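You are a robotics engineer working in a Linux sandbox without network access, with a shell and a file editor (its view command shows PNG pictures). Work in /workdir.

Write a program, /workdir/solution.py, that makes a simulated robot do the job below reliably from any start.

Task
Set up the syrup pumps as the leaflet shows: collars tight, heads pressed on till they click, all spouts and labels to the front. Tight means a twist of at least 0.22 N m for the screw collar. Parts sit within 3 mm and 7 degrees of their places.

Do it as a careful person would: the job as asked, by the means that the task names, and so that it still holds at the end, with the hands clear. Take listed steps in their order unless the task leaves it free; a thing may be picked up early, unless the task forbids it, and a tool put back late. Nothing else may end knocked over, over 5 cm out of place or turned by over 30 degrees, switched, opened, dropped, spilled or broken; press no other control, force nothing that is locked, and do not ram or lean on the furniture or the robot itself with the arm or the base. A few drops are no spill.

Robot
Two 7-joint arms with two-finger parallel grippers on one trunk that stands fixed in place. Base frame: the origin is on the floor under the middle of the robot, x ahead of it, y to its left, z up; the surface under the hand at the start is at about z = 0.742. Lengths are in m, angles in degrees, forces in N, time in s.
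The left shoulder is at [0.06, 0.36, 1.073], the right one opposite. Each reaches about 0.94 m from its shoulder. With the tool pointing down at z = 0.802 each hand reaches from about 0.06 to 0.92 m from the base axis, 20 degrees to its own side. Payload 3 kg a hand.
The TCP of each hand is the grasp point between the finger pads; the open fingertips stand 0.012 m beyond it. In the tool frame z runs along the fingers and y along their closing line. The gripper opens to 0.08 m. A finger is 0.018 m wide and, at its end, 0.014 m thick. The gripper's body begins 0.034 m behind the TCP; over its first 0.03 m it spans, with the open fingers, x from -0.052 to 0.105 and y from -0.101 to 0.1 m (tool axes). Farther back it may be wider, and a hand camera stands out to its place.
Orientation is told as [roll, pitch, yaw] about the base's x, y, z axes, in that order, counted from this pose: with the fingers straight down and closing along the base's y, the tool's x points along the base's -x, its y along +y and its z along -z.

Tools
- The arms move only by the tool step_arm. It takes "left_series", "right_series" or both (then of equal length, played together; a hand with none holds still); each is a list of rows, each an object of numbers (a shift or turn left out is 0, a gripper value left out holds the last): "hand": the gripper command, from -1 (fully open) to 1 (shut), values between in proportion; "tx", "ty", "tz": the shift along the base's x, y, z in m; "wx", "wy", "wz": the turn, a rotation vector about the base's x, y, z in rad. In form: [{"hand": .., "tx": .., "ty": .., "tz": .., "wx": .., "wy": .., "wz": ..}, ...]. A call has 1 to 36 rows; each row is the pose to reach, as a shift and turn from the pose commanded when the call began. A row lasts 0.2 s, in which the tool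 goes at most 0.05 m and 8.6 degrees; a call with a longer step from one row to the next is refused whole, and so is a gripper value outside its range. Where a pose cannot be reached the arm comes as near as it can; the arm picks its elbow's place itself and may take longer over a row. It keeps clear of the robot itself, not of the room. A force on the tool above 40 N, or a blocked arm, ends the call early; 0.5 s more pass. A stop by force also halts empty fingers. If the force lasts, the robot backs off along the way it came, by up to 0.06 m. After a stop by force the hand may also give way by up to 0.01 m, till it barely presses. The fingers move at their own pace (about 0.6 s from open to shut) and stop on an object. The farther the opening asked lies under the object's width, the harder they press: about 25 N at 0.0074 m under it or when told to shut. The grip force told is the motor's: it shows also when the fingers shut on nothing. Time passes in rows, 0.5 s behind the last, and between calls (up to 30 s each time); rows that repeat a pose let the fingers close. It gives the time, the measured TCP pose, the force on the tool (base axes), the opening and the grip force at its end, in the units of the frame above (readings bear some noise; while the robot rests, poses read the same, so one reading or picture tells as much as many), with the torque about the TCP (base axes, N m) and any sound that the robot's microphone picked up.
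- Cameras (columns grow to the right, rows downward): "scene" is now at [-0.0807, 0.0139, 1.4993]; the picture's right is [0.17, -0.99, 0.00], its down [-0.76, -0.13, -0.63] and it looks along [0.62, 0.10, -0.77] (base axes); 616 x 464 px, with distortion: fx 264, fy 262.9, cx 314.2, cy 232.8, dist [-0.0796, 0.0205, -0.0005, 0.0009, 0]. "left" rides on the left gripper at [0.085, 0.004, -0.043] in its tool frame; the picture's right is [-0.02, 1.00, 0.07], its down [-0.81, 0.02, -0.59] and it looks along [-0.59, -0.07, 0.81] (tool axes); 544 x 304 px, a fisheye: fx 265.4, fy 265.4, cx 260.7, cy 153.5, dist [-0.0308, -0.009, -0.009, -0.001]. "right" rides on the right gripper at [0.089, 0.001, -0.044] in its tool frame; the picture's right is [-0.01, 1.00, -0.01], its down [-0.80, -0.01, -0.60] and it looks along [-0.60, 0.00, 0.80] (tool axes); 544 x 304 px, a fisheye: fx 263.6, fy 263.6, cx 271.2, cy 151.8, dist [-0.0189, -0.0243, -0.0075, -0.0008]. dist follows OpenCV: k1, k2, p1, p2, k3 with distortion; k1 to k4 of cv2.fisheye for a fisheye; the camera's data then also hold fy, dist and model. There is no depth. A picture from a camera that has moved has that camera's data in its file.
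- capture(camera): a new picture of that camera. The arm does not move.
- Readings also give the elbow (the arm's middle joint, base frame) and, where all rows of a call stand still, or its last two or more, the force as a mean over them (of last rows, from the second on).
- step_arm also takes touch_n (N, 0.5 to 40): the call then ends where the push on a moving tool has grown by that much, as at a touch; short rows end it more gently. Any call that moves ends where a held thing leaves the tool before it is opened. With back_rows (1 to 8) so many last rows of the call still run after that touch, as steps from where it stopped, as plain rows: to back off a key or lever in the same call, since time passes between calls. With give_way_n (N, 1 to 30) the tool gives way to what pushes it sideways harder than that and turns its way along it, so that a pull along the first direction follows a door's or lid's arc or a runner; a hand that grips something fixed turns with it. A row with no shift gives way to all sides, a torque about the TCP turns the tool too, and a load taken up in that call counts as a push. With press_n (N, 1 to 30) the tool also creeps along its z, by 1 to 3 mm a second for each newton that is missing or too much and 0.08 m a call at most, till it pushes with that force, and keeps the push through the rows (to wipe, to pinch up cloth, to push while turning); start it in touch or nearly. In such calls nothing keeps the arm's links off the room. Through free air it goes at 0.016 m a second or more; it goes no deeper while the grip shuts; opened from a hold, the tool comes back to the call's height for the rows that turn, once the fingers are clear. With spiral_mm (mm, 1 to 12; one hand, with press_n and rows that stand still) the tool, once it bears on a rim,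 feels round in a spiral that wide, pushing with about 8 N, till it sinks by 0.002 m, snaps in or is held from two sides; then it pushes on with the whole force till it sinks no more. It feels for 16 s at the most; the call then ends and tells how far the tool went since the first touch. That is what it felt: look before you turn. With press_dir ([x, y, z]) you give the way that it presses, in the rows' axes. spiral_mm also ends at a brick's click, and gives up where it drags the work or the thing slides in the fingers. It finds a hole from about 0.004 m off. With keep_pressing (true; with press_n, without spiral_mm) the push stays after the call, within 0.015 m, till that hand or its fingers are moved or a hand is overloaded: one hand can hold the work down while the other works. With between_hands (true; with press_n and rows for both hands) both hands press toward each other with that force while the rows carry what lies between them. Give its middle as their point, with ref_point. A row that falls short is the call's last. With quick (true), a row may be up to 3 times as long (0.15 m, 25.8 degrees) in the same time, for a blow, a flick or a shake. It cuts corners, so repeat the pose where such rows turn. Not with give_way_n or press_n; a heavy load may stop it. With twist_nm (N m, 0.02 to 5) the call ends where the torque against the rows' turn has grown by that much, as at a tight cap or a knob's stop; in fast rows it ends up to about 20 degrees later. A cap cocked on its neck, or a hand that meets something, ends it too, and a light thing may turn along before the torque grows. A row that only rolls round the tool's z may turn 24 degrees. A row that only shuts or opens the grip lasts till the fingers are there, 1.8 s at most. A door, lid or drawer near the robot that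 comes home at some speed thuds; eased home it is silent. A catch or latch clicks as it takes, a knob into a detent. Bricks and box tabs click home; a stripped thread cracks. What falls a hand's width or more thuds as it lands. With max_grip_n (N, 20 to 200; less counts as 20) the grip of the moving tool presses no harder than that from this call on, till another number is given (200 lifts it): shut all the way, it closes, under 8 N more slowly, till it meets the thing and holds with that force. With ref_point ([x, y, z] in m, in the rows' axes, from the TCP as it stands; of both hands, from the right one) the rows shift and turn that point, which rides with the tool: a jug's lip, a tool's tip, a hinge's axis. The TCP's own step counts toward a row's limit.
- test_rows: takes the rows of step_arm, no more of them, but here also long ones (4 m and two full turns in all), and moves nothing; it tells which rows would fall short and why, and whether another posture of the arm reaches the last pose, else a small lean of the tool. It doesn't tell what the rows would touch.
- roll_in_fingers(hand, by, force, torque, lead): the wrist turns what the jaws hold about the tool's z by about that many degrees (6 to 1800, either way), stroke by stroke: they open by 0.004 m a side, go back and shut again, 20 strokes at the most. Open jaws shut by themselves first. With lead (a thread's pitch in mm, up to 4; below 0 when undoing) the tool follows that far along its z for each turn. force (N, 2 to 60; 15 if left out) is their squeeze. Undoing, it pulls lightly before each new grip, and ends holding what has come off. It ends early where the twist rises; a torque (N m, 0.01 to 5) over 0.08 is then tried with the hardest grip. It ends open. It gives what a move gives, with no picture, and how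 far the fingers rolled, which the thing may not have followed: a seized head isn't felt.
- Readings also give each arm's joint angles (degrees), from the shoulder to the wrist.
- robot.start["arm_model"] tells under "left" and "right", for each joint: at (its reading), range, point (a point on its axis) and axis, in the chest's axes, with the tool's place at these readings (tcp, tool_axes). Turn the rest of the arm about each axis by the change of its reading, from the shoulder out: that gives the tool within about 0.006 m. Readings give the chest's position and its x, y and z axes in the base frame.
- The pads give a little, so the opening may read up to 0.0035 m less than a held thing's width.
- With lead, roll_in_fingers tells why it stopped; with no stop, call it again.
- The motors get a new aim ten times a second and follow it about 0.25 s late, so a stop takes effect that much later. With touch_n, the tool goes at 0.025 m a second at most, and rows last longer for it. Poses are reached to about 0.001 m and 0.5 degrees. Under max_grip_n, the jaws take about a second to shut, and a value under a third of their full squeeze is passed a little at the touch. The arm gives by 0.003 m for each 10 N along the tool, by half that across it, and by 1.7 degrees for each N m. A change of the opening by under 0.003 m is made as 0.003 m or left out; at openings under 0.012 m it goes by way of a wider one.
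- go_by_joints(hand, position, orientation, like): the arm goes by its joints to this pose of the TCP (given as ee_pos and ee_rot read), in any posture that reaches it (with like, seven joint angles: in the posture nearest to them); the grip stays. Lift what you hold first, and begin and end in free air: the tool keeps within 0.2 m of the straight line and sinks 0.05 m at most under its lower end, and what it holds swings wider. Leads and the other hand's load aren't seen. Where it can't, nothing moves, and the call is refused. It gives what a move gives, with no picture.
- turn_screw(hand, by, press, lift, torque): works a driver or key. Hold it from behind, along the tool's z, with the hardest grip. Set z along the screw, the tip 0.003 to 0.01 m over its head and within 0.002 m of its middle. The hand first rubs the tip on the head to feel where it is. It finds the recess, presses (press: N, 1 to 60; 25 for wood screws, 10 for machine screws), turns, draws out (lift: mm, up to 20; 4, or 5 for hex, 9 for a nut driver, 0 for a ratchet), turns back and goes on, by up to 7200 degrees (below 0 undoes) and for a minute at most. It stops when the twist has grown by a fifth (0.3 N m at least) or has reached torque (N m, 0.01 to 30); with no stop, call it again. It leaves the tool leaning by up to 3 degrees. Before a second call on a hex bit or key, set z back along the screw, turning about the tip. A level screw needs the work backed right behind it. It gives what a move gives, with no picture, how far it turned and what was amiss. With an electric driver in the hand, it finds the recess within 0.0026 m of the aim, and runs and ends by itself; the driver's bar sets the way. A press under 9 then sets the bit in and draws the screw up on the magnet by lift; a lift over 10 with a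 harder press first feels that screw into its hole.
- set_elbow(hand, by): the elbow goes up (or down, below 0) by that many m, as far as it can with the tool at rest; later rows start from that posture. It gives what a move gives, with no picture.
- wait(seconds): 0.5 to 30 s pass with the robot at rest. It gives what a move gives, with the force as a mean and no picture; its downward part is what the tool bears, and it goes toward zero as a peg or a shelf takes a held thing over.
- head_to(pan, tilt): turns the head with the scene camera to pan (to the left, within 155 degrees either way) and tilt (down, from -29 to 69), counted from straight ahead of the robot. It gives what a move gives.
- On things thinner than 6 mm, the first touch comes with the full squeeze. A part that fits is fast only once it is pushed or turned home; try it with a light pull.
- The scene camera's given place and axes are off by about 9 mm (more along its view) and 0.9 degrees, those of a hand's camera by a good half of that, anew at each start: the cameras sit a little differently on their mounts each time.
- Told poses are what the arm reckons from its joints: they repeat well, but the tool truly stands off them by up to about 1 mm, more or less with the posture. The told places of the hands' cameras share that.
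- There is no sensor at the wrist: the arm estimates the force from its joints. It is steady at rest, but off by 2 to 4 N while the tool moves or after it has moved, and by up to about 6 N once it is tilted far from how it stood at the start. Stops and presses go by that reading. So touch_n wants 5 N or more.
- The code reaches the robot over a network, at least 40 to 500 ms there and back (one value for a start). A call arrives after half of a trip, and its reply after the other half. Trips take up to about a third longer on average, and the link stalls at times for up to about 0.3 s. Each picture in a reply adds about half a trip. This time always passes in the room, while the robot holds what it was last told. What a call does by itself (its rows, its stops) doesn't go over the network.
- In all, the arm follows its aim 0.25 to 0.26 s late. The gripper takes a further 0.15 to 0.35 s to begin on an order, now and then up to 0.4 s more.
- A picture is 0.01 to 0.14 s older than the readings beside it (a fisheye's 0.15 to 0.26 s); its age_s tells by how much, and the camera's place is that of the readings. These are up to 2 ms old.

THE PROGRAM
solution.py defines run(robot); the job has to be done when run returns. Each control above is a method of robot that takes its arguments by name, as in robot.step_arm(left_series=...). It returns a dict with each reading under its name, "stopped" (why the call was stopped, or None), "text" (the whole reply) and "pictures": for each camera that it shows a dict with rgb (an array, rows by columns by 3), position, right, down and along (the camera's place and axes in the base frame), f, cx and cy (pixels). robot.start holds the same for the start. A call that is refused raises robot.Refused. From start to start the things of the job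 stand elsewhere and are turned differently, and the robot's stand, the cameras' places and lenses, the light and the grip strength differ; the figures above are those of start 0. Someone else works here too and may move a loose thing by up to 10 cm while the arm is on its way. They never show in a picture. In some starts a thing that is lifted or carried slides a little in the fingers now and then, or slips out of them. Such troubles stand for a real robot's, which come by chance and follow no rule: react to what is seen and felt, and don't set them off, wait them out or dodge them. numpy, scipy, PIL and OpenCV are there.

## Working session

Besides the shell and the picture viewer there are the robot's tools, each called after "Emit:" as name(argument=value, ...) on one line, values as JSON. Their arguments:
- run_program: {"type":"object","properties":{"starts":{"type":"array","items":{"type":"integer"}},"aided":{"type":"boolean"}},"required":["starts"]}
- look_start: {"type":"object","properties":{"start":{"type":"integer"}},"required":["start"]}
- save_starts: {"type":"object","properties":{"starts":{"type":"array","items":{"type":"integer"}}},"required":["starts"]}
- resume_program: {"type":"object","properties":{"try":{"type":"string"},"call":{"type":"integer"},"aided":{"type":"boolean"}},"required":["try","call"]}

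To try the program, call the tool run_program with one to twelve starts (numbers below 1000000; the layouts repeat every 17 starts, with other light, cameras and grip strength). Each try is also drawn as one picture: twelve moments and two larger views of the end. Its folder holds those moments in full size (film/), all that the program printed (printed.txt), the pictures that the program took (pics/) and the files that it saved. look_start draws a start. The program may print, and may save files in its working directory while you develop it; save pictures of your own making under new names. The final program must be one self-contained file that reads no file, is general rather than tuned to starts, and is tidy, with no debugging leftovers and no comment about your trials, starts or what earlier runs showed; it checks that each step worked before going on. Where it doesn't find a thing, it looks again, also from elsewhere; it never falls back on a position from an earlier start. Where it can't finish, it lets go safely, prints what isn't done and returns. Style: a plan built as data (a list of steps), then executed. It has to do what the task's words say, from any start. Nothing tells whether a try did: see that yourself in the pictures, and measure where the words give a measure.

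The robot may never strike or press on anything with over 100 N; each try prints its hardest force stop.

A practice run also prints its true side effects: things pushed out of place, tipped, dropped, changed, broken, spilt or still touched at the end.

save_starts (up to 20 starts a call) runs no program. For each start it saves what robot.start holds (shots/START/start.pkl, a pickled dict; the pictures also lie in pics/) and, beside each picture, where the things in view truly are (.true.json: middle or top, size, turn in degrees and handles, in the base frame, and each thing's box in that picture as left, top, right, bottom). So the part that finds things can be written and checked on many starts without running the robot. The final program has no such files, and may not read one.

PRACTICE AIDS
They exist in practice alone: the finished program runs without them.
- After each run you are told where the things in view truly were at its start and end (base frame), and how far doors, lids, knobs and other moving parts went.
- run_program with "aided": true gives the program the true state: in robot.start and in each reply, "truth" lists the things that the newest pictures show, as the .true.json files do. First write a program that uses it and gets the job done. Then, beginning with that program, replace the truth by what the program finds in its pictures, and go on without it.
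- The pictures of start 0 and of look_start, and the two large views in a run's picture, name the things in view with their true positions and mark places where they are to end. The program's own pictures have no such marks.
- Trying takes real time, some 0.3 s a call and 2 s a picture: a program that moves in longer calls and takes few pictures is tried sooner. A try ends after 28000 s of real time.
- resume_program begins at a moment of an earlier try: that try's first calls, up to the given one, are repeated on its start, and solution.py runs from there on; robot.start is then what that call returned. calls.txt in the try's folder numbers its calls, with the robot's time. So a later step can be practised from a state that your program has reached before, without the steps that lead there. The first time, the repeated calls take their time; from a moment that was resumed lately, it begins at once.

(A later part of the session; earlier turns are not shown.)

Emit:
run_program(starts=[78,79,80,81,82,83,84,85,86,87,88,89], aided=true)

```text
start 78: the program ran to its end; ended at 2423 s after 969 calls; force stops 0; side effects: none; picture: runs/039_start78/film.png
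truly, at the start (base frame, m): drip trough middle [0.413, 0.187, 0.745], turned -78.0 degrees; maple plate middle [0.543, -0.143, 0.758], turned 86.0 degrees; maple bottle middle [0.419, 0.442, 0.791], turned -8.0 degrees; pump stem middle [0.659, 0.144, 0.814], turned 2.0 degrees; berry plate middle [0.548, -0.07, 0.758], turned 86.0 degrees; berry bottle middle [0.414, 0.69, 0.791], turned -63.0 degrees; pump stem middle [0.647, 0.091, 0.814], turned 73.0 degrees; honey plate middle [0.554, 0.003, 0.758], turned 86.0 degrees; honey bottle middle [0.329, 0.362, 0.791], turned 44.0 degrees; pump stem middle [0.636, 0.037, 0.814], turned -105.0 degrees; screw collar middle [0.361, 0.091, 0.746], turned -9.0 degrees; pump head middle [0.555, 0.596, 0.761], turned -74.0 degrees; screw collar middle [0.43, -0.001, 0.746], turned -80.0 degrees; pump head middle [0.578, 0.529, 0.761], turned -119.0 degrees; screw collar middle [0.446, -0.143, 0.746], turned 93.0 degrees; pump head middle [0.6, 0.406, 0.748], turned -20.0 degrees
truly, at the end (base frame, m): drip trough middle [0.465, 0.23, 0.75], turned -80.0 degrees; maple plate middle [0.489, 0.314, 0.759], turned -80.0 degrees; maple bottle middle [0.536, 0.322, 0.797], turned -80.0 degrees; pump stem middle [0.564, 0.169, 0.824], turned -6.0 degrees; berry plate middle [0.503, 0.236, 0.759], turned -80.0 degrees; berry bottle middle [0.55, 0.245, 0.797], turned -80.0 degrees; pump stem middle [0.549, 0.245, 0.824], turned 89.0 degrees; honey plate middle [0.517, 0.159, 0.759], turned -80.0 degrees; honey bottle middle [0.564, 0.168, 0.797], turned -80.0 degrees; pump stem middle [0.536, 0.321, 0.824], turned -85.0 degrees; screw collar middle [0.536, 0.322, 0.851], turned 125.0 degrees; pump head middle [0.507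, 0.316, 0.898], turned -80.0 degrees; screw collar middle [0.55, 0.245, 0.851], turned 74.0 degrees; pump head middle [0.52, 0.239, 0.898], turned -80.0 degrees; screw collar middle [0.564, 0.168, 0.85], turned 149.0 degrees; pump head middle [0.535, 0.164, 0.898], turned -80.0 degrees
All steps are done.

start 79: the program ran to its end; ended at 3164 s after 1303 calls; force stops 0; side effects: none; picture: runs/039_start79/film.png
truly, at the start (base frame, m): drip trough middle [0.501, 0.092, 0.749], turned 88.0 degrees; maple plate middle [0.567, -0.257, 0.763], turned -85.0 degrees; maple bottle middle [0.484, 0.347, 0.798], turned -52.0 degrees; pump stem middle [0.775, -0.145, 0.822], turned 83.0 degrees; berry plate middle [0.561, -0.193, 0.763], turned 97.0 degrees; berry bottle middle [0.556, 0.525, 0.798], turned 118.0 degrees; pump stem middle [0.745, -0.194, 0.822], turned -53.0 degrees; honey plate middle [0.574, -0.333, 0.763], turned -85.0 degrees; honey bottle middle [0.514, 0.25, 0.798], turned 87.0 degrees; pump stem middle [0.714, -0.242, 0.822], turned -71.0 degrees; screw collar middle [0.47, -0.132, 0.75], turned -26.0 degrees; pump head middle [0.672, 0.485, 0.764], turned -136.0 degrees; screw collar middle [0.456, -0.212, 0.75], turned -174.0 degrees; pump head middle [0.673, 0.38, 0.764], turned -43.0 degrees; screw collar middle [0.478, -0.3, 0.75], turned 24.0 degrees; pump head middle [0.709, 0.293, 0.764], turned 49.0 degrees
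truly, at the end (base frame, m): drip trough middle [0.586, 0.097, 0.755], turned 91.0 degrees; maple plate middle [0.625, 0.178, 0.764], turned -89.0 degrees; maple bottle middle [0.676, 0.18, 0.804], turned -89.0 degrees; pump stem middle [0.679, 0.016, 0.832], turned 92.0 degrees; berry plate middle [0.626, 0.096, 0.764], turned -88.0 degrees; berry bottle middle [0.677, 0.098, 0.804], turned -89.0 degrees; pump stem middle [0.677, 0.098, 0.832], turned -153.0 degrees; honey plate middle [0.627, 0.016, 0.764], turned -89.0 degrees; honey bottle middle [0.678, 0.016, 0.804], turned -88.0 degrees; pump stem middle [0.675, 0.179, 0.832], turned -29.0 degrees; screw collar middle [0.677, 0.098, 0.86], turned 106.0 degrees; pump head middle [0.644, 0.179, 0.91], turned -89.0 degrees; screw collar middle [0.676, 0.18, 0.86], turned -98.0 degrees; pump head middle [0.645, 0.097, 0.91], turned -89.0 degrees; screw collar middle [0.678, 0.016, 0.86], turned 65.0 degrees; pump head middle [0.648, 0.015, 0.91], turned -89.0 degrees
All steps are done.

start 80: the program ran to its end; ended at 1012 s after 425 calls; force stops 0; side effects: none; picture: runs/039_start80/film.png
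truly, at the start (base frame, m): drip trough middle [0.377, 0.119, 0.742], turned 112.0 degrees; maple plate middle [0.555, -0.178, 0.757], turned 97.0 degrees; maple bottle middle [0.345, 0.438, 0.793], turned 177.0 degrees; pump stem middle [0.669, -0.073, 0.818], turned 51.0 degrees; berry plate middle [0.545, -0.098, 0.757], turned 97.0 degrees; berry bottle middle [0.33, 0.289, 0.793], turned 117.0 degrees; pump stem middle [0.707, -0.12, 0.818], turned 65.0 degrees; honey plate middle [0.565, -0.258, 0.757], turned 97.0 degrees; honey bottle middle [0.426, 0.338, 0.793], turned -177.0 degrees; pump stem middle [0.745, -0.166, 0.818], turned -18.0 degrees; screw collar middle [0.423, -0.084, 0.743], turned -35.0 degrees; pump head middle [0.519, 0.53, 0.758], turned 156.0 degrees; screw collar middle [0.436, -0.145, 0.743], turned -66.0 degrees; pump head middle [0.513, 0.429, 0.755], turned -70.0 degrees; screw collar middle [0.462, -0.277, 0.743], turned -155.0 degrees; pump head middle [0.575, 0.315, 0.746], turned -50.0 degrees
truly, at the end (base frame, m): drip trough middle [0.491, 0.127, 0.748], turned 104.0 degrees; maple plate middle [0.511, 0.222, 0.758], turned -76.0 degrees; maple bottle middle [0.561, 0.234, 0.8], turned -76.0 degrees; pump stem middle [0.669, -0.073, 0.818], turned 51.0 degrees; berry plate middle [0.532, 0.138, 0.758], turned -76.0 degrees; berry bottle middle [0.582, 0.151, 0.8], turned -76.0 degrees; pump stem middle [0.707, -0.12, 0.818], turned 65.0 degrees; honey plate middle [0.552, 0.054, 0.758], turned -76.0 degrees; honey bottle middle [0.602, 0.067, 0.8], turned -76.0 degrees; pump stem middle [0.745, -0.166, 0.818], turned -18.0 degrees; screw collar middle [0.423, -0.084, 0.743], turned -35.0 degrees; pump head middle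 [0.519, 0.53, 0.758], turned 156.0 degrees; screw collar middle [0.436, -0.145, 0.743], turned -66.0 degrees; pump head middle [0.513, 0.429, 0.755], turned -70.0 degrees; screw collar middle [0.462, -0.277, 0.743], turned -155.0 degrees; pump head middle [0.575, 0.315, 0.746], turned -50.0 degrees
Not done: seat the stem (bay 1); seat the stem (bay 2); seat the stem (bay 3); seat the collar (bay 1); tighten the collar (bay 1); seat the collar (b
                           ~~~~~~~~~~~~~~~~~~~~~~~~~~~~~~~~~~^^^^^^^^^^^^^^
IndexError: index 240 is out of bounds for axis 1 with size 240

start 81: the program ran to its end; ended at 2331 s after 1010 calls; force stops 0; side effects: none; picture: runs/039_start81/film.png
truly, at the start (base frame, m): drip trough middle [0.424, 0.173, 0.741], turned -111.0 degrees; maple plate middle [0.565, -0.127, 0.754], turned 100.0 degrees; maple bottle middle [0.365, 0.419, 0.786], turned -46.0 degrees; pump stem middle [0.705, -0.115, 0.808], turned 41.0 degrees; berry plate middle [0.586, -0.267, 0.754], turned 99.0 degrees; berry bottle middle [0.497, 0.549, 0.786], turned 104.0 degrees; pump stem middle [0.7, -0.167, 0.808], turned 106.0 degrees; honey plate middle [0.576, -0.197, 0.754], turned 99.0 degrees; honey bottle middle [0.678, 0.126, 0.786], turned 86.0 degrees; pump stem middle [0.694, -0.22, 0.808], turned 113.0 degrees; screw collar middle [0.443, -0.025, 0.742], turned 114.0 degrees; pump head middle [0.6, 0.4, 0.747], turned -8.0 degrees; screw collar middle [0.459, -0.125, 0.742], turned 177.0 degrees; pump head middle [0.592, 0.345, 0.755], turned -48.0 degrees; screw collar middle [0.503, -0.18, 0.742], turned -88.0 degrees; pump head middle [0.572, 0.273, 0.755], turned -113.0 degrees
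truly, at the end (base frame, m): drip trough middle [0.526, 0.074, 0.746], turned -85.0 degrees; maple plate middle [0.556, 0.153, 0.755], turned -85.0 degrees; maple bottle middle [0.602, 0.157, 0.792], turned -85.0 degrees; pump stem middle [0.617, 0.007, 0.817], turned 51.0 degrees; berry plate middle [0.563, 0.078, 0.755], turned -85.0 degrees; berry bottle middle [0.61, 0.082, 0.792], turned -85.0 degrees; pump stem middle [0.61, 0.082, 0.817], turned 139.0 degrees; honey plate middle [0.571, 0.002, 0.755], turned -85.0 degrees; honey bottle middle [0.617, 0.007, 0.792], turned -85.0 degrees; pump stem middle [0.602, 0.157, 0.817], turned 121.0 degrees; screw collar middle [0.602, 0.157, 0.843], turned 43.0 degrees; pump head middle [0.588, 0.004, 0.889], turned -84.0 degrees; screw collar middle [0.61, 0.082, 0.843], turned 61.0 degrees; pump head middle [0.582, 0.079, 0.889], turned -84.0 degrees; screw collar middle [0.617, 0.007, 0.843], turned -178.0 degrees; pump head middle [0.574, 0.154, 0.889], turned -84.0 degrees
All steps are done.

start 82: the program ran to its end; ended at 2720 s after 1014 calls; force stops 1, the hardest at 46 N; side effects: none; picture: runs/039_start82/film.png
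truly, at the start (base frame, m): drip trough middle [0.487, 0.162, 0.75], turned -63.0 degrees; maple plate middle [0.691, -0.183, 0.764], turned 83.0 degrees; maple bottle middle [0.576, 0.475, 0.798], turned -7.0 degrees; pump stem middle [0.823, -0.036, 0.821], turned -28.0 degrees; berry plate middle [0.7, -0.109, 0.764], turned 83.0 degrees; berry bottle middle [0.514, 0.365, 0.798], turned 15.0 degrees; pump stem middle [0.819, -0.092, 0.821], turned -49.0 degrees; honey plate middle [0.709, -0.035, 0.764], turned 83.0 degrees; honey bottle middle [0.446, 0.428, 0.798], turned 103.0 degrees; pump stem middle [0.814, -0.148, 0.821], turned 86.0 degrees; screw collar middle [0.518, 0.005, 0.751], turned -21.0 degrees; pump head middle [0.578, 0.59, 0.753], turned -108.0 degrees; screw collar middle [0.614, -0.12, 0.751], turned -170.0 degrees; pump head middle [0.685, 0.519, 0.765], turned 129.0 degrees; screw collar middle [0.689, -0.283, 0.751], turned 167.0 degrees; pump head middle [0.717, 0.383, 0.751], turned 73.0 degrees
truly, at the end (base frame, m): drip trough middle [0.589, 0.174, 0.756], turned -76.0 degrees; maple plate middle [0.608, 0.261, 0.765], turned -76.0 degrees; maple bottle middle [0.656, 0.273, 0.804], turned -76.0 degrees; pump stem middle [0.694, 0.118, 0.831], turned 22.0 degrees; berry plate middle [0.628, 0.184, 0.765], turned -76.0 degrees; berry bottle middle [0.676, 0.195, 0.804], turned -76.0 degrees; pump stem middle [0.676, 0.195, 0.831], turned -32.0 degrees; honey plate middle [0.647, 0.107, 0.765], turned -75.0 degrees; honey bottle middle [0.694, 0.118, 0.804], turned -77.0 degrees; pump stem middle [0.656, 0.273, 0.831], turned 125.0 degrees; screw collar middle [0.656, 0.273, 0.858], turned -161.0 degrees; pump head middle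 [0.626, 0.266, 0.907], turned -76.0 degrees; screw collar middle [0.676, 0.195, 0.858], turned 46.0 degrees; pump head middle [0.646, 0.187, 0.907], turned -75.0 degrees; screw collar middle [0.694, 0.118, 0.859], turned 33.0 degrees; pump head middle [0.665, 0.11, 0.907], turned -76.0 degrees
All steps are done.

start 83: the program ran to its end; ended at 2249 s after 1022 calls; force stops 0; side effects: none; picture: runs/039_start83/film.png
truly, at the start (base frame, m): drip trough middle [0.448, 0.167, 0.739], turned -81.0 degrees; maple plate middle [0.626, -0.191, 0.752], turned 116.0 degrees; maple bottle middle [0.479, 0.557, 0.784], turned -168.0 degrees; pump stem middle [0.732, -0.066, 0.806], turned 148.0 degrees; berry plate middle [0.595, -0.127, 0.752], turned 116.0 degrees; berry bottle middle [0.441, 0.322, 0.784], turned 15.0 degrees; pump stem middle [0.729, -0.119, 0.806], turned 36.0 degrees; honey plate middle [0.657, -0.254, 0.752], turned 116.0 degrees; honey bottle middle [0.522, 0.328, 0.784], turned -103.0 degrees; pump stem middle [0.726, -0.171, 0.806], turned 79.0 degrees; screw collar middle [0.461, -0.003, 0.74], turned 139.0 degrees; pump head middle [0.683, 0.54, 0.743], turned 114.0 degrees; screw collar middle [0.483, -0.078, 0.74], turned -157.0 degrees; pump head middle [0.58, 0.409, 0.754], turned -30.0 degrees; screw collar middle [0.475, -0.247, 0.74], turned -111.0 degrees; pump head middle [0.608, 0.304, 0.743], turned -136.0 degrees
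truly, at the end (base frame, m): drip trough middle [0.575, 0.129, 0.745], turned -86.0 degrees; maple plate middle [0.607, 0.207, 0.753], turned -86.0 degrees; maple bottle middle [0.653, 0.209, 0.79], turned -86.0 degrees; pump stem middle [0.664, 0.059, 0.816], turned 155.0 degrees; berry plate middle [0.612, 0.131, 0.753], turned -85.0 degrees; berry bottle middle [0.659, 0.134, 0.79], turned -86.0 degrees; pump stem middle [0.659, 0.134, 0.816], turned 79.0 degrees; honey plate middle [0.618, 0.056, 0.753], turned -85.0 degrees; honey bottle middle [0.665, 0.059, 0.79], turned -86.0 degrees; pump stem middle [0.654, 0.21, 0.816], turned 130.0 degrees; screw collar middle [0.653, 0.209, 0.842], turned 123.0 degrees; pump head middle [0.636, 0.057, 0.887], turned -86.0 degrees; screw collar middle [0.665, 0.059, 0.842], turned 174.0 degrees; pump head middle [0.625, 0.207, 0.887], turned -85.0 degrees; screw collar middle [0.659, 0.134, 0.842], turned -99.0 degrees; pump head middle [0.631, 0.132, 0.887], turned -86.0 degrees
All steps are done.

start 84: the program ran to its end; ended at 3397 s after 1464 calls; force stops 0; side effects: none; picture: runs/039_start84/film.png
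truly, at the start (base frame, m): drip trough middle [0.388, 0.145, 0.757], turned -96.0 degrees; maple plate middle [0.572, -0.138, 0.77], turned 59.0 degrees; maple bottle middle [0.444, 0.364, 0.802], turned -36.0 degrees; pump stem middle [0.691, -0.116, 0.824], turned 22.0 degrees; berry plate middle [0.535, -0.199, 0.77], turned 59.0 degrees; berry bottle middle [0.464, 0.569, 0.802], turned -129.0 degrees; pump stem middle [0.68, -0.168, 0.824], turned 68.0 degrees; honey plate middle [0.499, -0.26, 0.77], turned 59.0 degrees; honey bottle middle [0.576, 0.295, 0.802], turned -16.0 degrees; pump stem middle [0.669, -0.219, 0.824], turned 65.0 degrees; screw collar middle [0.381, -0.021, 0.758], turned -85.0 degrees; pump head middle [0.658, 0.514, 0.76], turned 54.0 degrees; screw collar middle [0.475, -0.061, 0.758], turned -115.0 degrees; pump head middle [0.593, 0.464, 0.773], turned 172.0 degrees; screw collar middle [0.474, -0.352, 0.758], turned -26.0 degrees; pump head middle [0.656, 0.367, 0.76], turned 121.0 degrees
truly, at the end (base frame, m): drip trough middle [0.506, 0.115, 0.762], turned -91.0 degrees; maple plate middle [0.545, 0.19, 0.771], turned -91.0 degrees; maple bottle middle [0.591, 0.189, 0.808], turned -92.0 degrees; pump stem middle [0.588, 0.04, 0.833], turned 29.0 degrees; berry plate middle [0.544, 0.115, 0.771], turned -91.0 degrees; berry bottle middle [0.59, 0.114, 0.808], turned -90.0 degrees; pump stem middle [0.59, 0.114, 0.833], turned 67.0 degrees; honey plate middle [0.543, 0.04, 0.771], turned -91.0 degrees; honey bottle middle [0.589, 0.039, 0.808], turned -90.0 degrees; pump stem middle [0.591, 0.19, 0.833], turned 128.0 degrees; screw collar middle [0.591, 0.189, 0.859], turned 4.0 degrees; pump head middle [0.56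, 0.04, 0.905], turned -92.0 degrees; screw collar middle [0.589, 0.039, 0.859], turned -52.0 degrees; pump head middle [0.563, 0.19, 0.905], turned -91.0 degrees; screw collar middle [0.59, 0.114, 0.859], turned 36.0 degrees; pump head middle [0.561, 0.114, 0.905], turned -91.0 degrees
All steps are done.

start 85: the program ran to its end; ended at 1978 s after 894 calls; force stops 0; side effects: none; picture: runs/039_start85/film.png
truly, at the start (base frame, m): drip trough middle [0.466, 0.083, 0.751], turned -119.0 degrees; maple plate middle [0.507, -0.333, 0.766], turned 76.0 degrees; maple bottle middle [0.527, 0.37, 0.801], turned -88.0 degrees; pump stem middle [0.644, -0.171, 0.826], turned 5.0 degrees; berry plate middle [0.526, -0.257, 0.766], turned -104.0 degrees; berry bottle middle [0.514, 0.239, 0.801], turned -85.0 degrees; pump stem middle [0.627, -0.227, 0.826], turned -154.0 degrees; honey plate middle [0.546, -0.181, 0.766], turned -104.0 degrees; honey bottle middle [0.623, 0.523, 0.801], turned -78.0 degrees; pump stem middle [0.61, -0.283, 0.826], turned 8.0 degrees; screw collar middle [0.458, -0.074, 0.752], turned -87.0 degrees; pump head middle [0.688, 0.386, 0.767], turned -88.0 degrees; screw collar middle [0.399, -0.149, 0.752], turned -126.0 degrees; pump head middle [0.673, 0.308, 0.767], turned -94.0 degrees; screw collar middle [0.433, -0.249, 0.752], turned 97.0 degrees; pump head middle [0.718, 0.191, 0.755], turned 97.0 degrees
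truly, at the end (base frame, m): drip trough middle [0.558, 0.042, 0.758], turned -100.0 degrees; maple plate middle [0.612, 0.117, 0.767], turned -100.0 degrees; maple bottle middle [0.663, 0.109, 0.808], turned -99.0 degrees; pump stem middle [0.636, -0.057, 0.836], turned 10.0 degrees; berry plate middle [0.598, 0.035, 0.767], turned -99.0 degrees; berry bottle middle [0.649, 0.027, 0.808], turned -98.0 degrees; pump stem middle [0.65, 0.026, 0.836], turned -157.0 degrees; honey plate middle [0.585, -0.049, 0.767], turned -99.0 degrees; honey bottle middle [0.636, -0.057, 0.808], turned -100.0 degrees; pump stem middle [0.663, 0.108, 0.836], turned -18.0 degrees; screw collar middle [0.636, -0.057, 0.865], turned -146.0 degrees; pump head middle [0.618, 0.031, 0.916], turned -100.0 degrees; screw collar middle [0.663, 0.109, 0.865], turned 173.0 degrees; pump head middle [0.632, 0.114, 0.916], turned -99.0 degrees; screw collar middle [0.649, 0.027, 0.865], turned 1.0 degrees; pump head middle [0.605, -0.052, 0.916], turned -98.0 degrees
All steps are done.

start 86: the program ran to its end; ended at 2255 s after 941 calls; force stops 0; side effects: none; picture: runs/039_start86/film.png
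truly, at the start (base frame, m): drip trough middle [0.554, 0.156, 0.754], turned 100.0 degrees; maple plate middle [0.64, -0.046, 0.768], turned 83.0 degrees; maple bottle middle [0.569, 0.35, 0.802], turned -22.0 degrees; pump stem middle [0.89, -0.058, 0.826], turned -59.0 degrees; berry plate middle [0.631, -0.114, 0.768], turned 83.0 degrees; berry bottle middle [0.656, 0.63, 0.802], turned 116.0 degrees; pump stem middle [0.865, -0.109, 0.826], turned -149.0 degrees; honey plate middle [0.622, -0.187, 0.768], turned 81.0 degrees; honey bottle middle [0.533, 0.596, 0.802], turned 30.0 degrees; pump stem middle [0.84, -0.16, 0.826], turned 2.0 degrees; screw collar middle [0.565, -0.015, 0.755], turned -90.0 degrees; pump head middle [0.7, 0.538, 0.77], turned -112.0 degrees; screw collar middle [0.55, -0.085, 0.755], turned -102.0 degrees; pump head middle [0.665, 0.475, 0.77], turned -114.0 degrees; screw collar middle [0.563, -0.146, 0.755], turned -79.0 degrees; pump head middle [0.799, 0.324, 0.757], turned 31.0 degrees
truly, at the end (base frame, m): drip trough middle [0.648, 0.181, 0.76], turned 92.0 degrees; maple plate middle [0.684, 0.264, 0.769], turned -87.0 degrees; maple bottle middle [0.734, 0.266, 0.808], turned -87.0 degrees; pump stem middle [0.742, 0.103, 0.836], turned -51.0 degrees; berry plate middle [0.688, 0.183, 0.769], turned -88.0 degrees; berry bottle middle [0.738, 0.184, 0.808], turned -87.0 degrees; pump stem middle [0.738, 0.184, 0.836], turned -127.0 degrees; honey plate middle [0.692, 0.101, 0.769], turned -87.0 degrees; honey bottle middle [0.742, 0.103, 0.808], turned -87.0 degrees; pump stem middle [0.734, 0.266, 0.836], turned 52.0 degrees; screw collar middle [0.742, 0.103, 0.864], turned -48.0 degrees; pump head middle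 [0.707, 0.183, 0.913], turned -88.0 degrees; screw collar middle [0.734, 0.266, 0.864], turned -17.0 degrees; pump head middle [0.703, 0.264, 0.913], turned -87.0 degrees; screw collar middle [0.738, 0.184, 0.864], turned -35.0 degrees; pump head middle [0.711, 0.102, 0.913], turned -87.0 degrees
All steps are done.

start 87: the program ran to its end; ended at 2437 s after 1031 calls; force stops 0; side effects: none; picture: runs/039_start87/film.png
truly, at the start (base frame, m): drip trough middle [0.429, 0.032, 0.756], turned 100.0 degrees; maple plate middle [0.555, -0.253, 0.771], turned 101.0 degrees; maple bottle middle [0.338, 0.355, 0.808], turned -158.0 degrees; pump stem middle [0.778, -0.068, 0.833], turned -157.0 degrees; berry plate middle [0.568, -0.322, 0.771], turned -79.0 degrees; berry bottle middle [0.415, 0.232, 0.808], turned 152.0 degrees; pump stem middle [0.76, -0.126, 0.833], turned 141.0 degrees; honey plate middle [0.54, -0.174, 0.771], turned -79.0 degrees; honey bottle middle [0.347, 0.174, 0.808], turned -64.0 degrees; pump stem middle [0.742, -0.183, 0.833], turned -118.0 degrees; screw collar middle [0.453, -0.117, 0.757], turned -179.0 degrees; pump head middle [0.568, 0.465, 0.76], turned -127.0 degrees; screw collar middle [0.408, -0.2, 0.757], turned -125.0 degrees; pump head middle [0.628, 0.368, 0.771], turned 63.0 degrees; screw collar middle [0.429, -0.391, 0.757], turned 106.0 degrees; pump head middle [0.54, 0.309, 0.771], turned -119.0 degrees
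truly, at the end (base frame, m): drip trough middle [0.487, 0.11, 0.766], turned 98.0 degrees; maple plate middle [0.525, 0.146, 0.773], turned -82.0 degrees; maple bottle middle [0.579, 0.152, 0.815], turned -82.0 degrees; pump stem middle [0.602, -0.018, 0.844], turned -163.0 degrees; berry plate middle [0.537, 0.06, 0.772], turned -82.0 degrees; berry bottle middle [0.59, 0.066, 0.815], turned -82.0 degrees; pump stem middle [0.59, 0.066, 0.844], turned 158.0 degrees; honey plate middle [0.548, -0.026, 0.772], turned -82.0 degrees; honey bottle middle [0.601, -0.018, 0.815], turned -82.0 degrees; pump stem middle [0.579, 0.152, 0.844], turned -94.0 degrees; screw collar middle [0.601, -0.018, 0.874], turned 168.0 degrees; pump head middle [0.558, 0.062, 0.926], turned -82.0 degrees; screw collar middle [0.579, 0.152, 0.874], turned -159.0 degrees; pump head middle [0.57, -0.023, 0.926], turned -82.0 degrees; screw collar middle [0.59, 0.066, 0.874], turned 80.0 degrees; pump head middle [0.547, 0.147, 0.926], turned -82.0 degrees
All steps are done.

start 88: the program ran to its end; ended at 5274 s after 2164 calls; force stops 0; side effects: none; picture: runs/039_start88/film.png
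truly, at the start (base frame, m): drip trough middle [0.429, 0.115, 0.757], turned 95.0 degrees; maple plate middle [0.544, -0.377, 0.771], turned 72.0 degrees; maple bottle middle [0.551, 0.458, 0.806], turned 97.0 degrees; pump stem middle [0.71, -0.208, 0.83], turned 163.0 degrees; berry plate middle [0.592, -0.23, 0.771], turned 72.0 degrees; berry bottle middle [0.59, 0.227, 0.806], turned 6.0 degrees; pump stem middle [0.715, -0.265, 0.83], turned -77.0 degrees; honey plate middle [0.568, -0.304, 0.771], turned 72.0 degrees; honey bottle middle [0.474, 0.365, 0.806], turned 168.0 degrees; pump stem middle [0.72, -0.323, 0.83], turned 45.0 degrees; screw collar middle [0.455, -0.092, 0.758], turned -71.0 degrees; pump head middle [0.664, 0.335, 0.773], turned -102.0 degrees; screw collar middle [0.452, -0.219, 0.758], turned -62.0 degrees; pump head middle [0.676, 0.28, 0.773], turned -111.0 degrees; screw collar middle [0.45, -0.402, 0.758], turned 106.0 degrees; pump head middle [0.725, 0.155, 0.76], turned 24.0 degrees
truly, at the end (base frame, m): drip trough middle [0.556, 0.0, 0.763], turned 91.0 degrees; maple plate middle [0.594, 0.085, 0.772], turned -88.0 degrees; maple bottle middle [0.645, 0.085, 0.812], turned -89.0 degrees; pump stem middle [0.646, 0.085, 0.841], turned 175.0 degrees; berry plate middle [0.597, 0.002, 0.772], turned -89.0 degrees; berry bottle middle [0.647, 0.003, 0.812], turned -87.0 degrees; pump stem middle [0.647, 0.002, 0.841], turned -51.0 degrees; honey plate middle [0.598, -0.081, 0.772], turned -89.0 degrees; honey bottle middle [0.65, -0.08, 0.812], turned -89.0 degrees; pump stem middle [0.65, -0.08, 0.84], turned 75.0 degrees; screw collar middle [0.65, -0.08, 0.869], turned -118.0 degrees; pump head middle [0.614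, 0.085, 0.922], turned -90.0 degrees; screw collar middle [0.647, 0.003, 0.869], turned -100.0 degrees; pump head middle [0.616, 0.003, 0.919], turned -92.0 degrees; screw collar middle [0.645, 0.085, 0.869], turned 33.0 degrees; pump head middle [0.619, -0.081, 0.919], turned -88.0 degrees
Not done: press the head (bay 1); check the maple bottle (bay 1); check the head (bay 1)

start 89: the program ran to its end; ended at 2565 s after 1071 calls; force stops 0; side effects: none; picture: runs/039_start89/film.png
truly, at the start (base frame, m): drip trough middle [0.529, 0.153, 0.741], turned -110.0 degrees; maple plate middle [0.477, -0.338, 0.756], turned -112.0 degrees; maple bottle middle [0.434, 0.267, 0.792], turned 75.0 degrees; pump stem middle [0.674, -0.385, 0.817], turned 173.0 degrees; berry plate middle [0.417, -0.486, 0.756], turned -112.0 degrees; berry bottle middle [0.628, 0.36, 0.792], turned -16.0 degrees; pump stem middle [0.632, -0.426, 0.817], turned -154.0 degrees; honey plate middle [0.447, -0.412, 0.756], turned 68.0 degrees; honey bottle middle [0.678, -0.051, 0.792], turned -140.0 degrees; pump stem middle [0.59, -0.468, 0.817], turned 157.0 degrees; screw collar middle [0.374, -0.226, 0.742], turned 51.0 degrees; pump head middle [0.743, 0.248, 0.748], turned 127.0 degrees; screw collar middle [0.324, -0.319, 0.742], turned -76.0 degrees; pump head middle [0.666, 0.189, 0.757], turned -104.0 degrees; screw collar middle [0.294, -0.428, 0.742], turned 179.0 degrees; pump head middle [0.631, 0.126, 0.757], turned -109.0 degrees
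truly, at the end (base frame, m): drip trough middle [0.476, -0.101, 0.748], turned -99.0 degrees; maple plate middle [0.531, -0.024, 0.757], turned -99.0 degrees; maple bottle middle [0.583, -0.033, 0.799], turned -100.0 degrees; pump stem middle [0.554, -0.2, 0.828], turned 175.0 degrees; berry plate middle [0.517, -0.108, 0.757], turned -100.0 degrees; berry bottle middle [0.569, -0.118, 0.799], turned -100.0 degrees; pump stem middle [0.568, -0.118, 0.828], turned -130.0 degrees; honey plate middle [0.503, -0.193, 0.757], turned -100.0 degrees; honey bottle middle [0.554, -0.201, 0.799], turned -98.0 degrees; pump stem middle [0.583, -0.033, 0.828], turned 163.0 degrees; screw collar middle [0.554, -0.201, 0.857], turned -23.0 degrees; pump head middle [0.523, -0.194, 0.909], turned -100.0 degrees; screw collar middle [0.569, -0.118, 0.857], turned -110.0 degrees; pump head middle [0.537, -0.113, 0.909], turned -99.0 degrees; screw collar middle [0.583, -0.033, 0.857], turned -168.0 degrees; pump head middle [0.551, -0.027, 0.909], turned -101.0 degrees
All steps are done.
```

```bash
cd /workdir; sed -i '2a FLAVOURS=("maple","berry","honey")' dev/tools.py; ls runs/039_start87; grep -v "^\[" runs/039_start80/log.txt | grep File | tail -8 | cut -c1-120; dev/L 039_start80 395 430 150 | tail; echo; grep -n "trough" runs/039_start87/log.txt | head; dev/L 039_start87 45 100 150
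```

```text
calls.txt
film
film.png
log.pkl
log.txt
pics
printed.txt
solution.py
  File "solution.py", line 2286, in seat
  File "solution.py", line 1896, in locate
  File "solution.py", line 2399, in new
  File "solution.py", line 2420, in new
  File "solution.py", line 1878, in search_for
  File "solution.py", line 1796, in looks
  File "solution.py", line 1774, in look
  File "solution.py", line 822, in headroom
[399] remeasure False 0.11 0.12 0.13 moved 0.0 0.0 err 15.6 892.9 -73.6 yaw -0 tilt 83/0
[399] ## seat stem (bay 1): stem is not to be found
[401] recovered
[410] remeasure True 0.39 0.43 moved 0.9 0.6 err 0.5 0.4 -1.1 yaw 0 tilt 0/0
[421] remeasure False 0.13 0.13 0.13 moved 0.0 0.0 err 15.6 892.9 -73.6 yaw -0 tilt 83/0
[421] search_for moved 0.0 0.0 err 15.6 892.9 -73.6 yaw -0 tilt 83/0
[425] ## Not done: seat stem (bay 1); seat stem (bay 2); seat stem (bay 3); seat collar (bay 1); tighten collar (bay 1); seat collar (bay 2); tighten 
[425] ## ~~~~~~~~~~~~~~~~~~~~~~~~~~~~~~~~~~^^^^^^^^^^^^^^
[425] Traceback (most recent call last):
[425] END cpu 190

13:[40]     trough [ 0.44  -0.021  0.756] err 10.7 -53.5 0.3 yaw 0 tilt 0/0
26:[44] STEP seat the trough (bay 2) t 149 cpu 102
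27:[48]    seems gone trough
235:[911] STEP check the trough (bay 2) t 2201 cpu 218
[48] seems gone trough
[48] confirm False 0.22 moved 0.0 0.0 err 10.7 -53.5 0.3 yaw 0 tilt 0/0
[52] remeasure True 0.25 0.26 moved 0.7 0.6 err 10.0 -53.7 0.3 yaw 1 tilt 0/0
[52] legs [('left', 3, 2, 'lean', 0, [0.494, 0.054, 0.752])] True from [ 0.439 -0.022 0.756]
[56] confirm True 0.34 0.39 0.42 moved 0.6 0.5 err 9.4 -53.8 0.3 yaw 0 tilt 0/0
[61] measure_load 0.51 0.51 0.33 max 0.51 moved 0.1 0.0 err 6.9 -54.6 0.2 yaw -0 tilt 0/0
[64] step_arm left [0.4692 0.0515 0.7779] F [-0.9, 0.4, -0.7] stopped in row 8 touch
[65] step_arm left [0.4687 0.0518 0.7751] F [-0.2, 1.9, 6.1] left tool went since first touch: [-0.0003, 0.0006, -0.0005]
[65] lowered [0. 0.3 2.2]
[74] confirm True 0.24 0.25 0.28 moved 1.1 0.1 err 6.0 -55.8 -3.8 yaw -0 tilt 0/2
[74] STEP seat maple plate (bay 1) t 231 cpu 106
[80] confirm True 0.6 0.41 0.48 moved 0.3 0.2 err -0.7 -0.1 -0.1 yaw 179 tilt 0/0
[82] find_print 0.5 0.94 0.3 0.3 moved 0.0 180.0 err -0.7 -0.1 -0.1 yaw -1 tilt 0/0
[82] legs [('right', 5, 2, 'lean', 0, [0.526, 0.146, 0.752])] True from [ 0.554 -0.253 0.771]
[87] confirm True 0.47 0.5 0.47 moved 0.4 0.1 err -0.4 -0.2 -0.1 yaw -1 tilt 0/0
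[92] measure_load 0.57 0.62 0.52 max 0.62 moved 0.2 0.0 err 0.1 0.3 -1.2 yaw -0 tilt 0/1
[95] lowered [ 0.1 -0.2 6.4]
```

```bash
cd /workdir && wc -l src/* && ls dev tmp | head -100
```

```text
   213 src/00_geometry.py
   131 src/10_models.py
    88 src/20_camera.py
    58 src/25_colour.py
   152 src/30_fit.py
   105 src/35_search.py
   405 src/40_world.py
   262 src/50_arm.py
   249 src/55_planning.py
   248 src/60_rig.py
   302 src/70_handling.py
   166 src/80_plan.py
  2379 total
dev:
C
L
S
T
ba.py
ba0.py
base0.py
build.sh
cam0.py
drop.py
e
ed.py
exp1.py
exp2.py
exp3.py
exp4.py
exp5.py
exp6.py
exp_base.py
lib.py
log.py
mont.py
ortho.py
p
par.sh
resume.py
survey1.py
tools.py
unused.py
v.py
w.py

tmp:
P.json
a.png
b.png
c.py
cal0.pkl
cal1.pkl
cals.pkl
cb.py
col.py
cs_020_start0.pkl
cs_020_start4.pkl
cs_020_start6.pkl
cs_020_start7.pkl
cs_020_start8.pkl
cs_020_start9.pkl
cs_021_start10.pkl
cs_021_start14.pkl
cs_021_start15.pkl
cs_021_start16.pkl
cs_025_start11.pkl
cs_025_start12.pkl
cs_025_start13.pkl
cs_025_start18.pkl
cs_025_start19.pkl
cs_025_start33.pkl
fall.py
fix.pkl
found20.pkl
found21.pkl
found22.pkl
found23.pkl
found24.pkl
found25.pkl
found26.pkl
found27.pkl
found28.pkl
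found29.pkl
found30.pkl
found31.pkl
found34.pkl
found35.pkl
found36.pkl
k.py
lf.py
mkcal.py
ml_020_start0.pkl
ml_020_start4.pkl
ml_020_start8.pkl
ml_020_start9.pkl
ml_021_start10.pkl
ml_021_start14.pkl
ml_021_start15.pkl
ml_021_start16.pkl
ml_025_start11.pkl
ml_025_start12.pkl
ml_025_start13.pkl
ml_025_start18.pkl
ml_025_start19.pkl
ml_025_start33.pkl
o1
o1.py
o2
ov.pkl
ov.py
ov0.png
ov1.png
```

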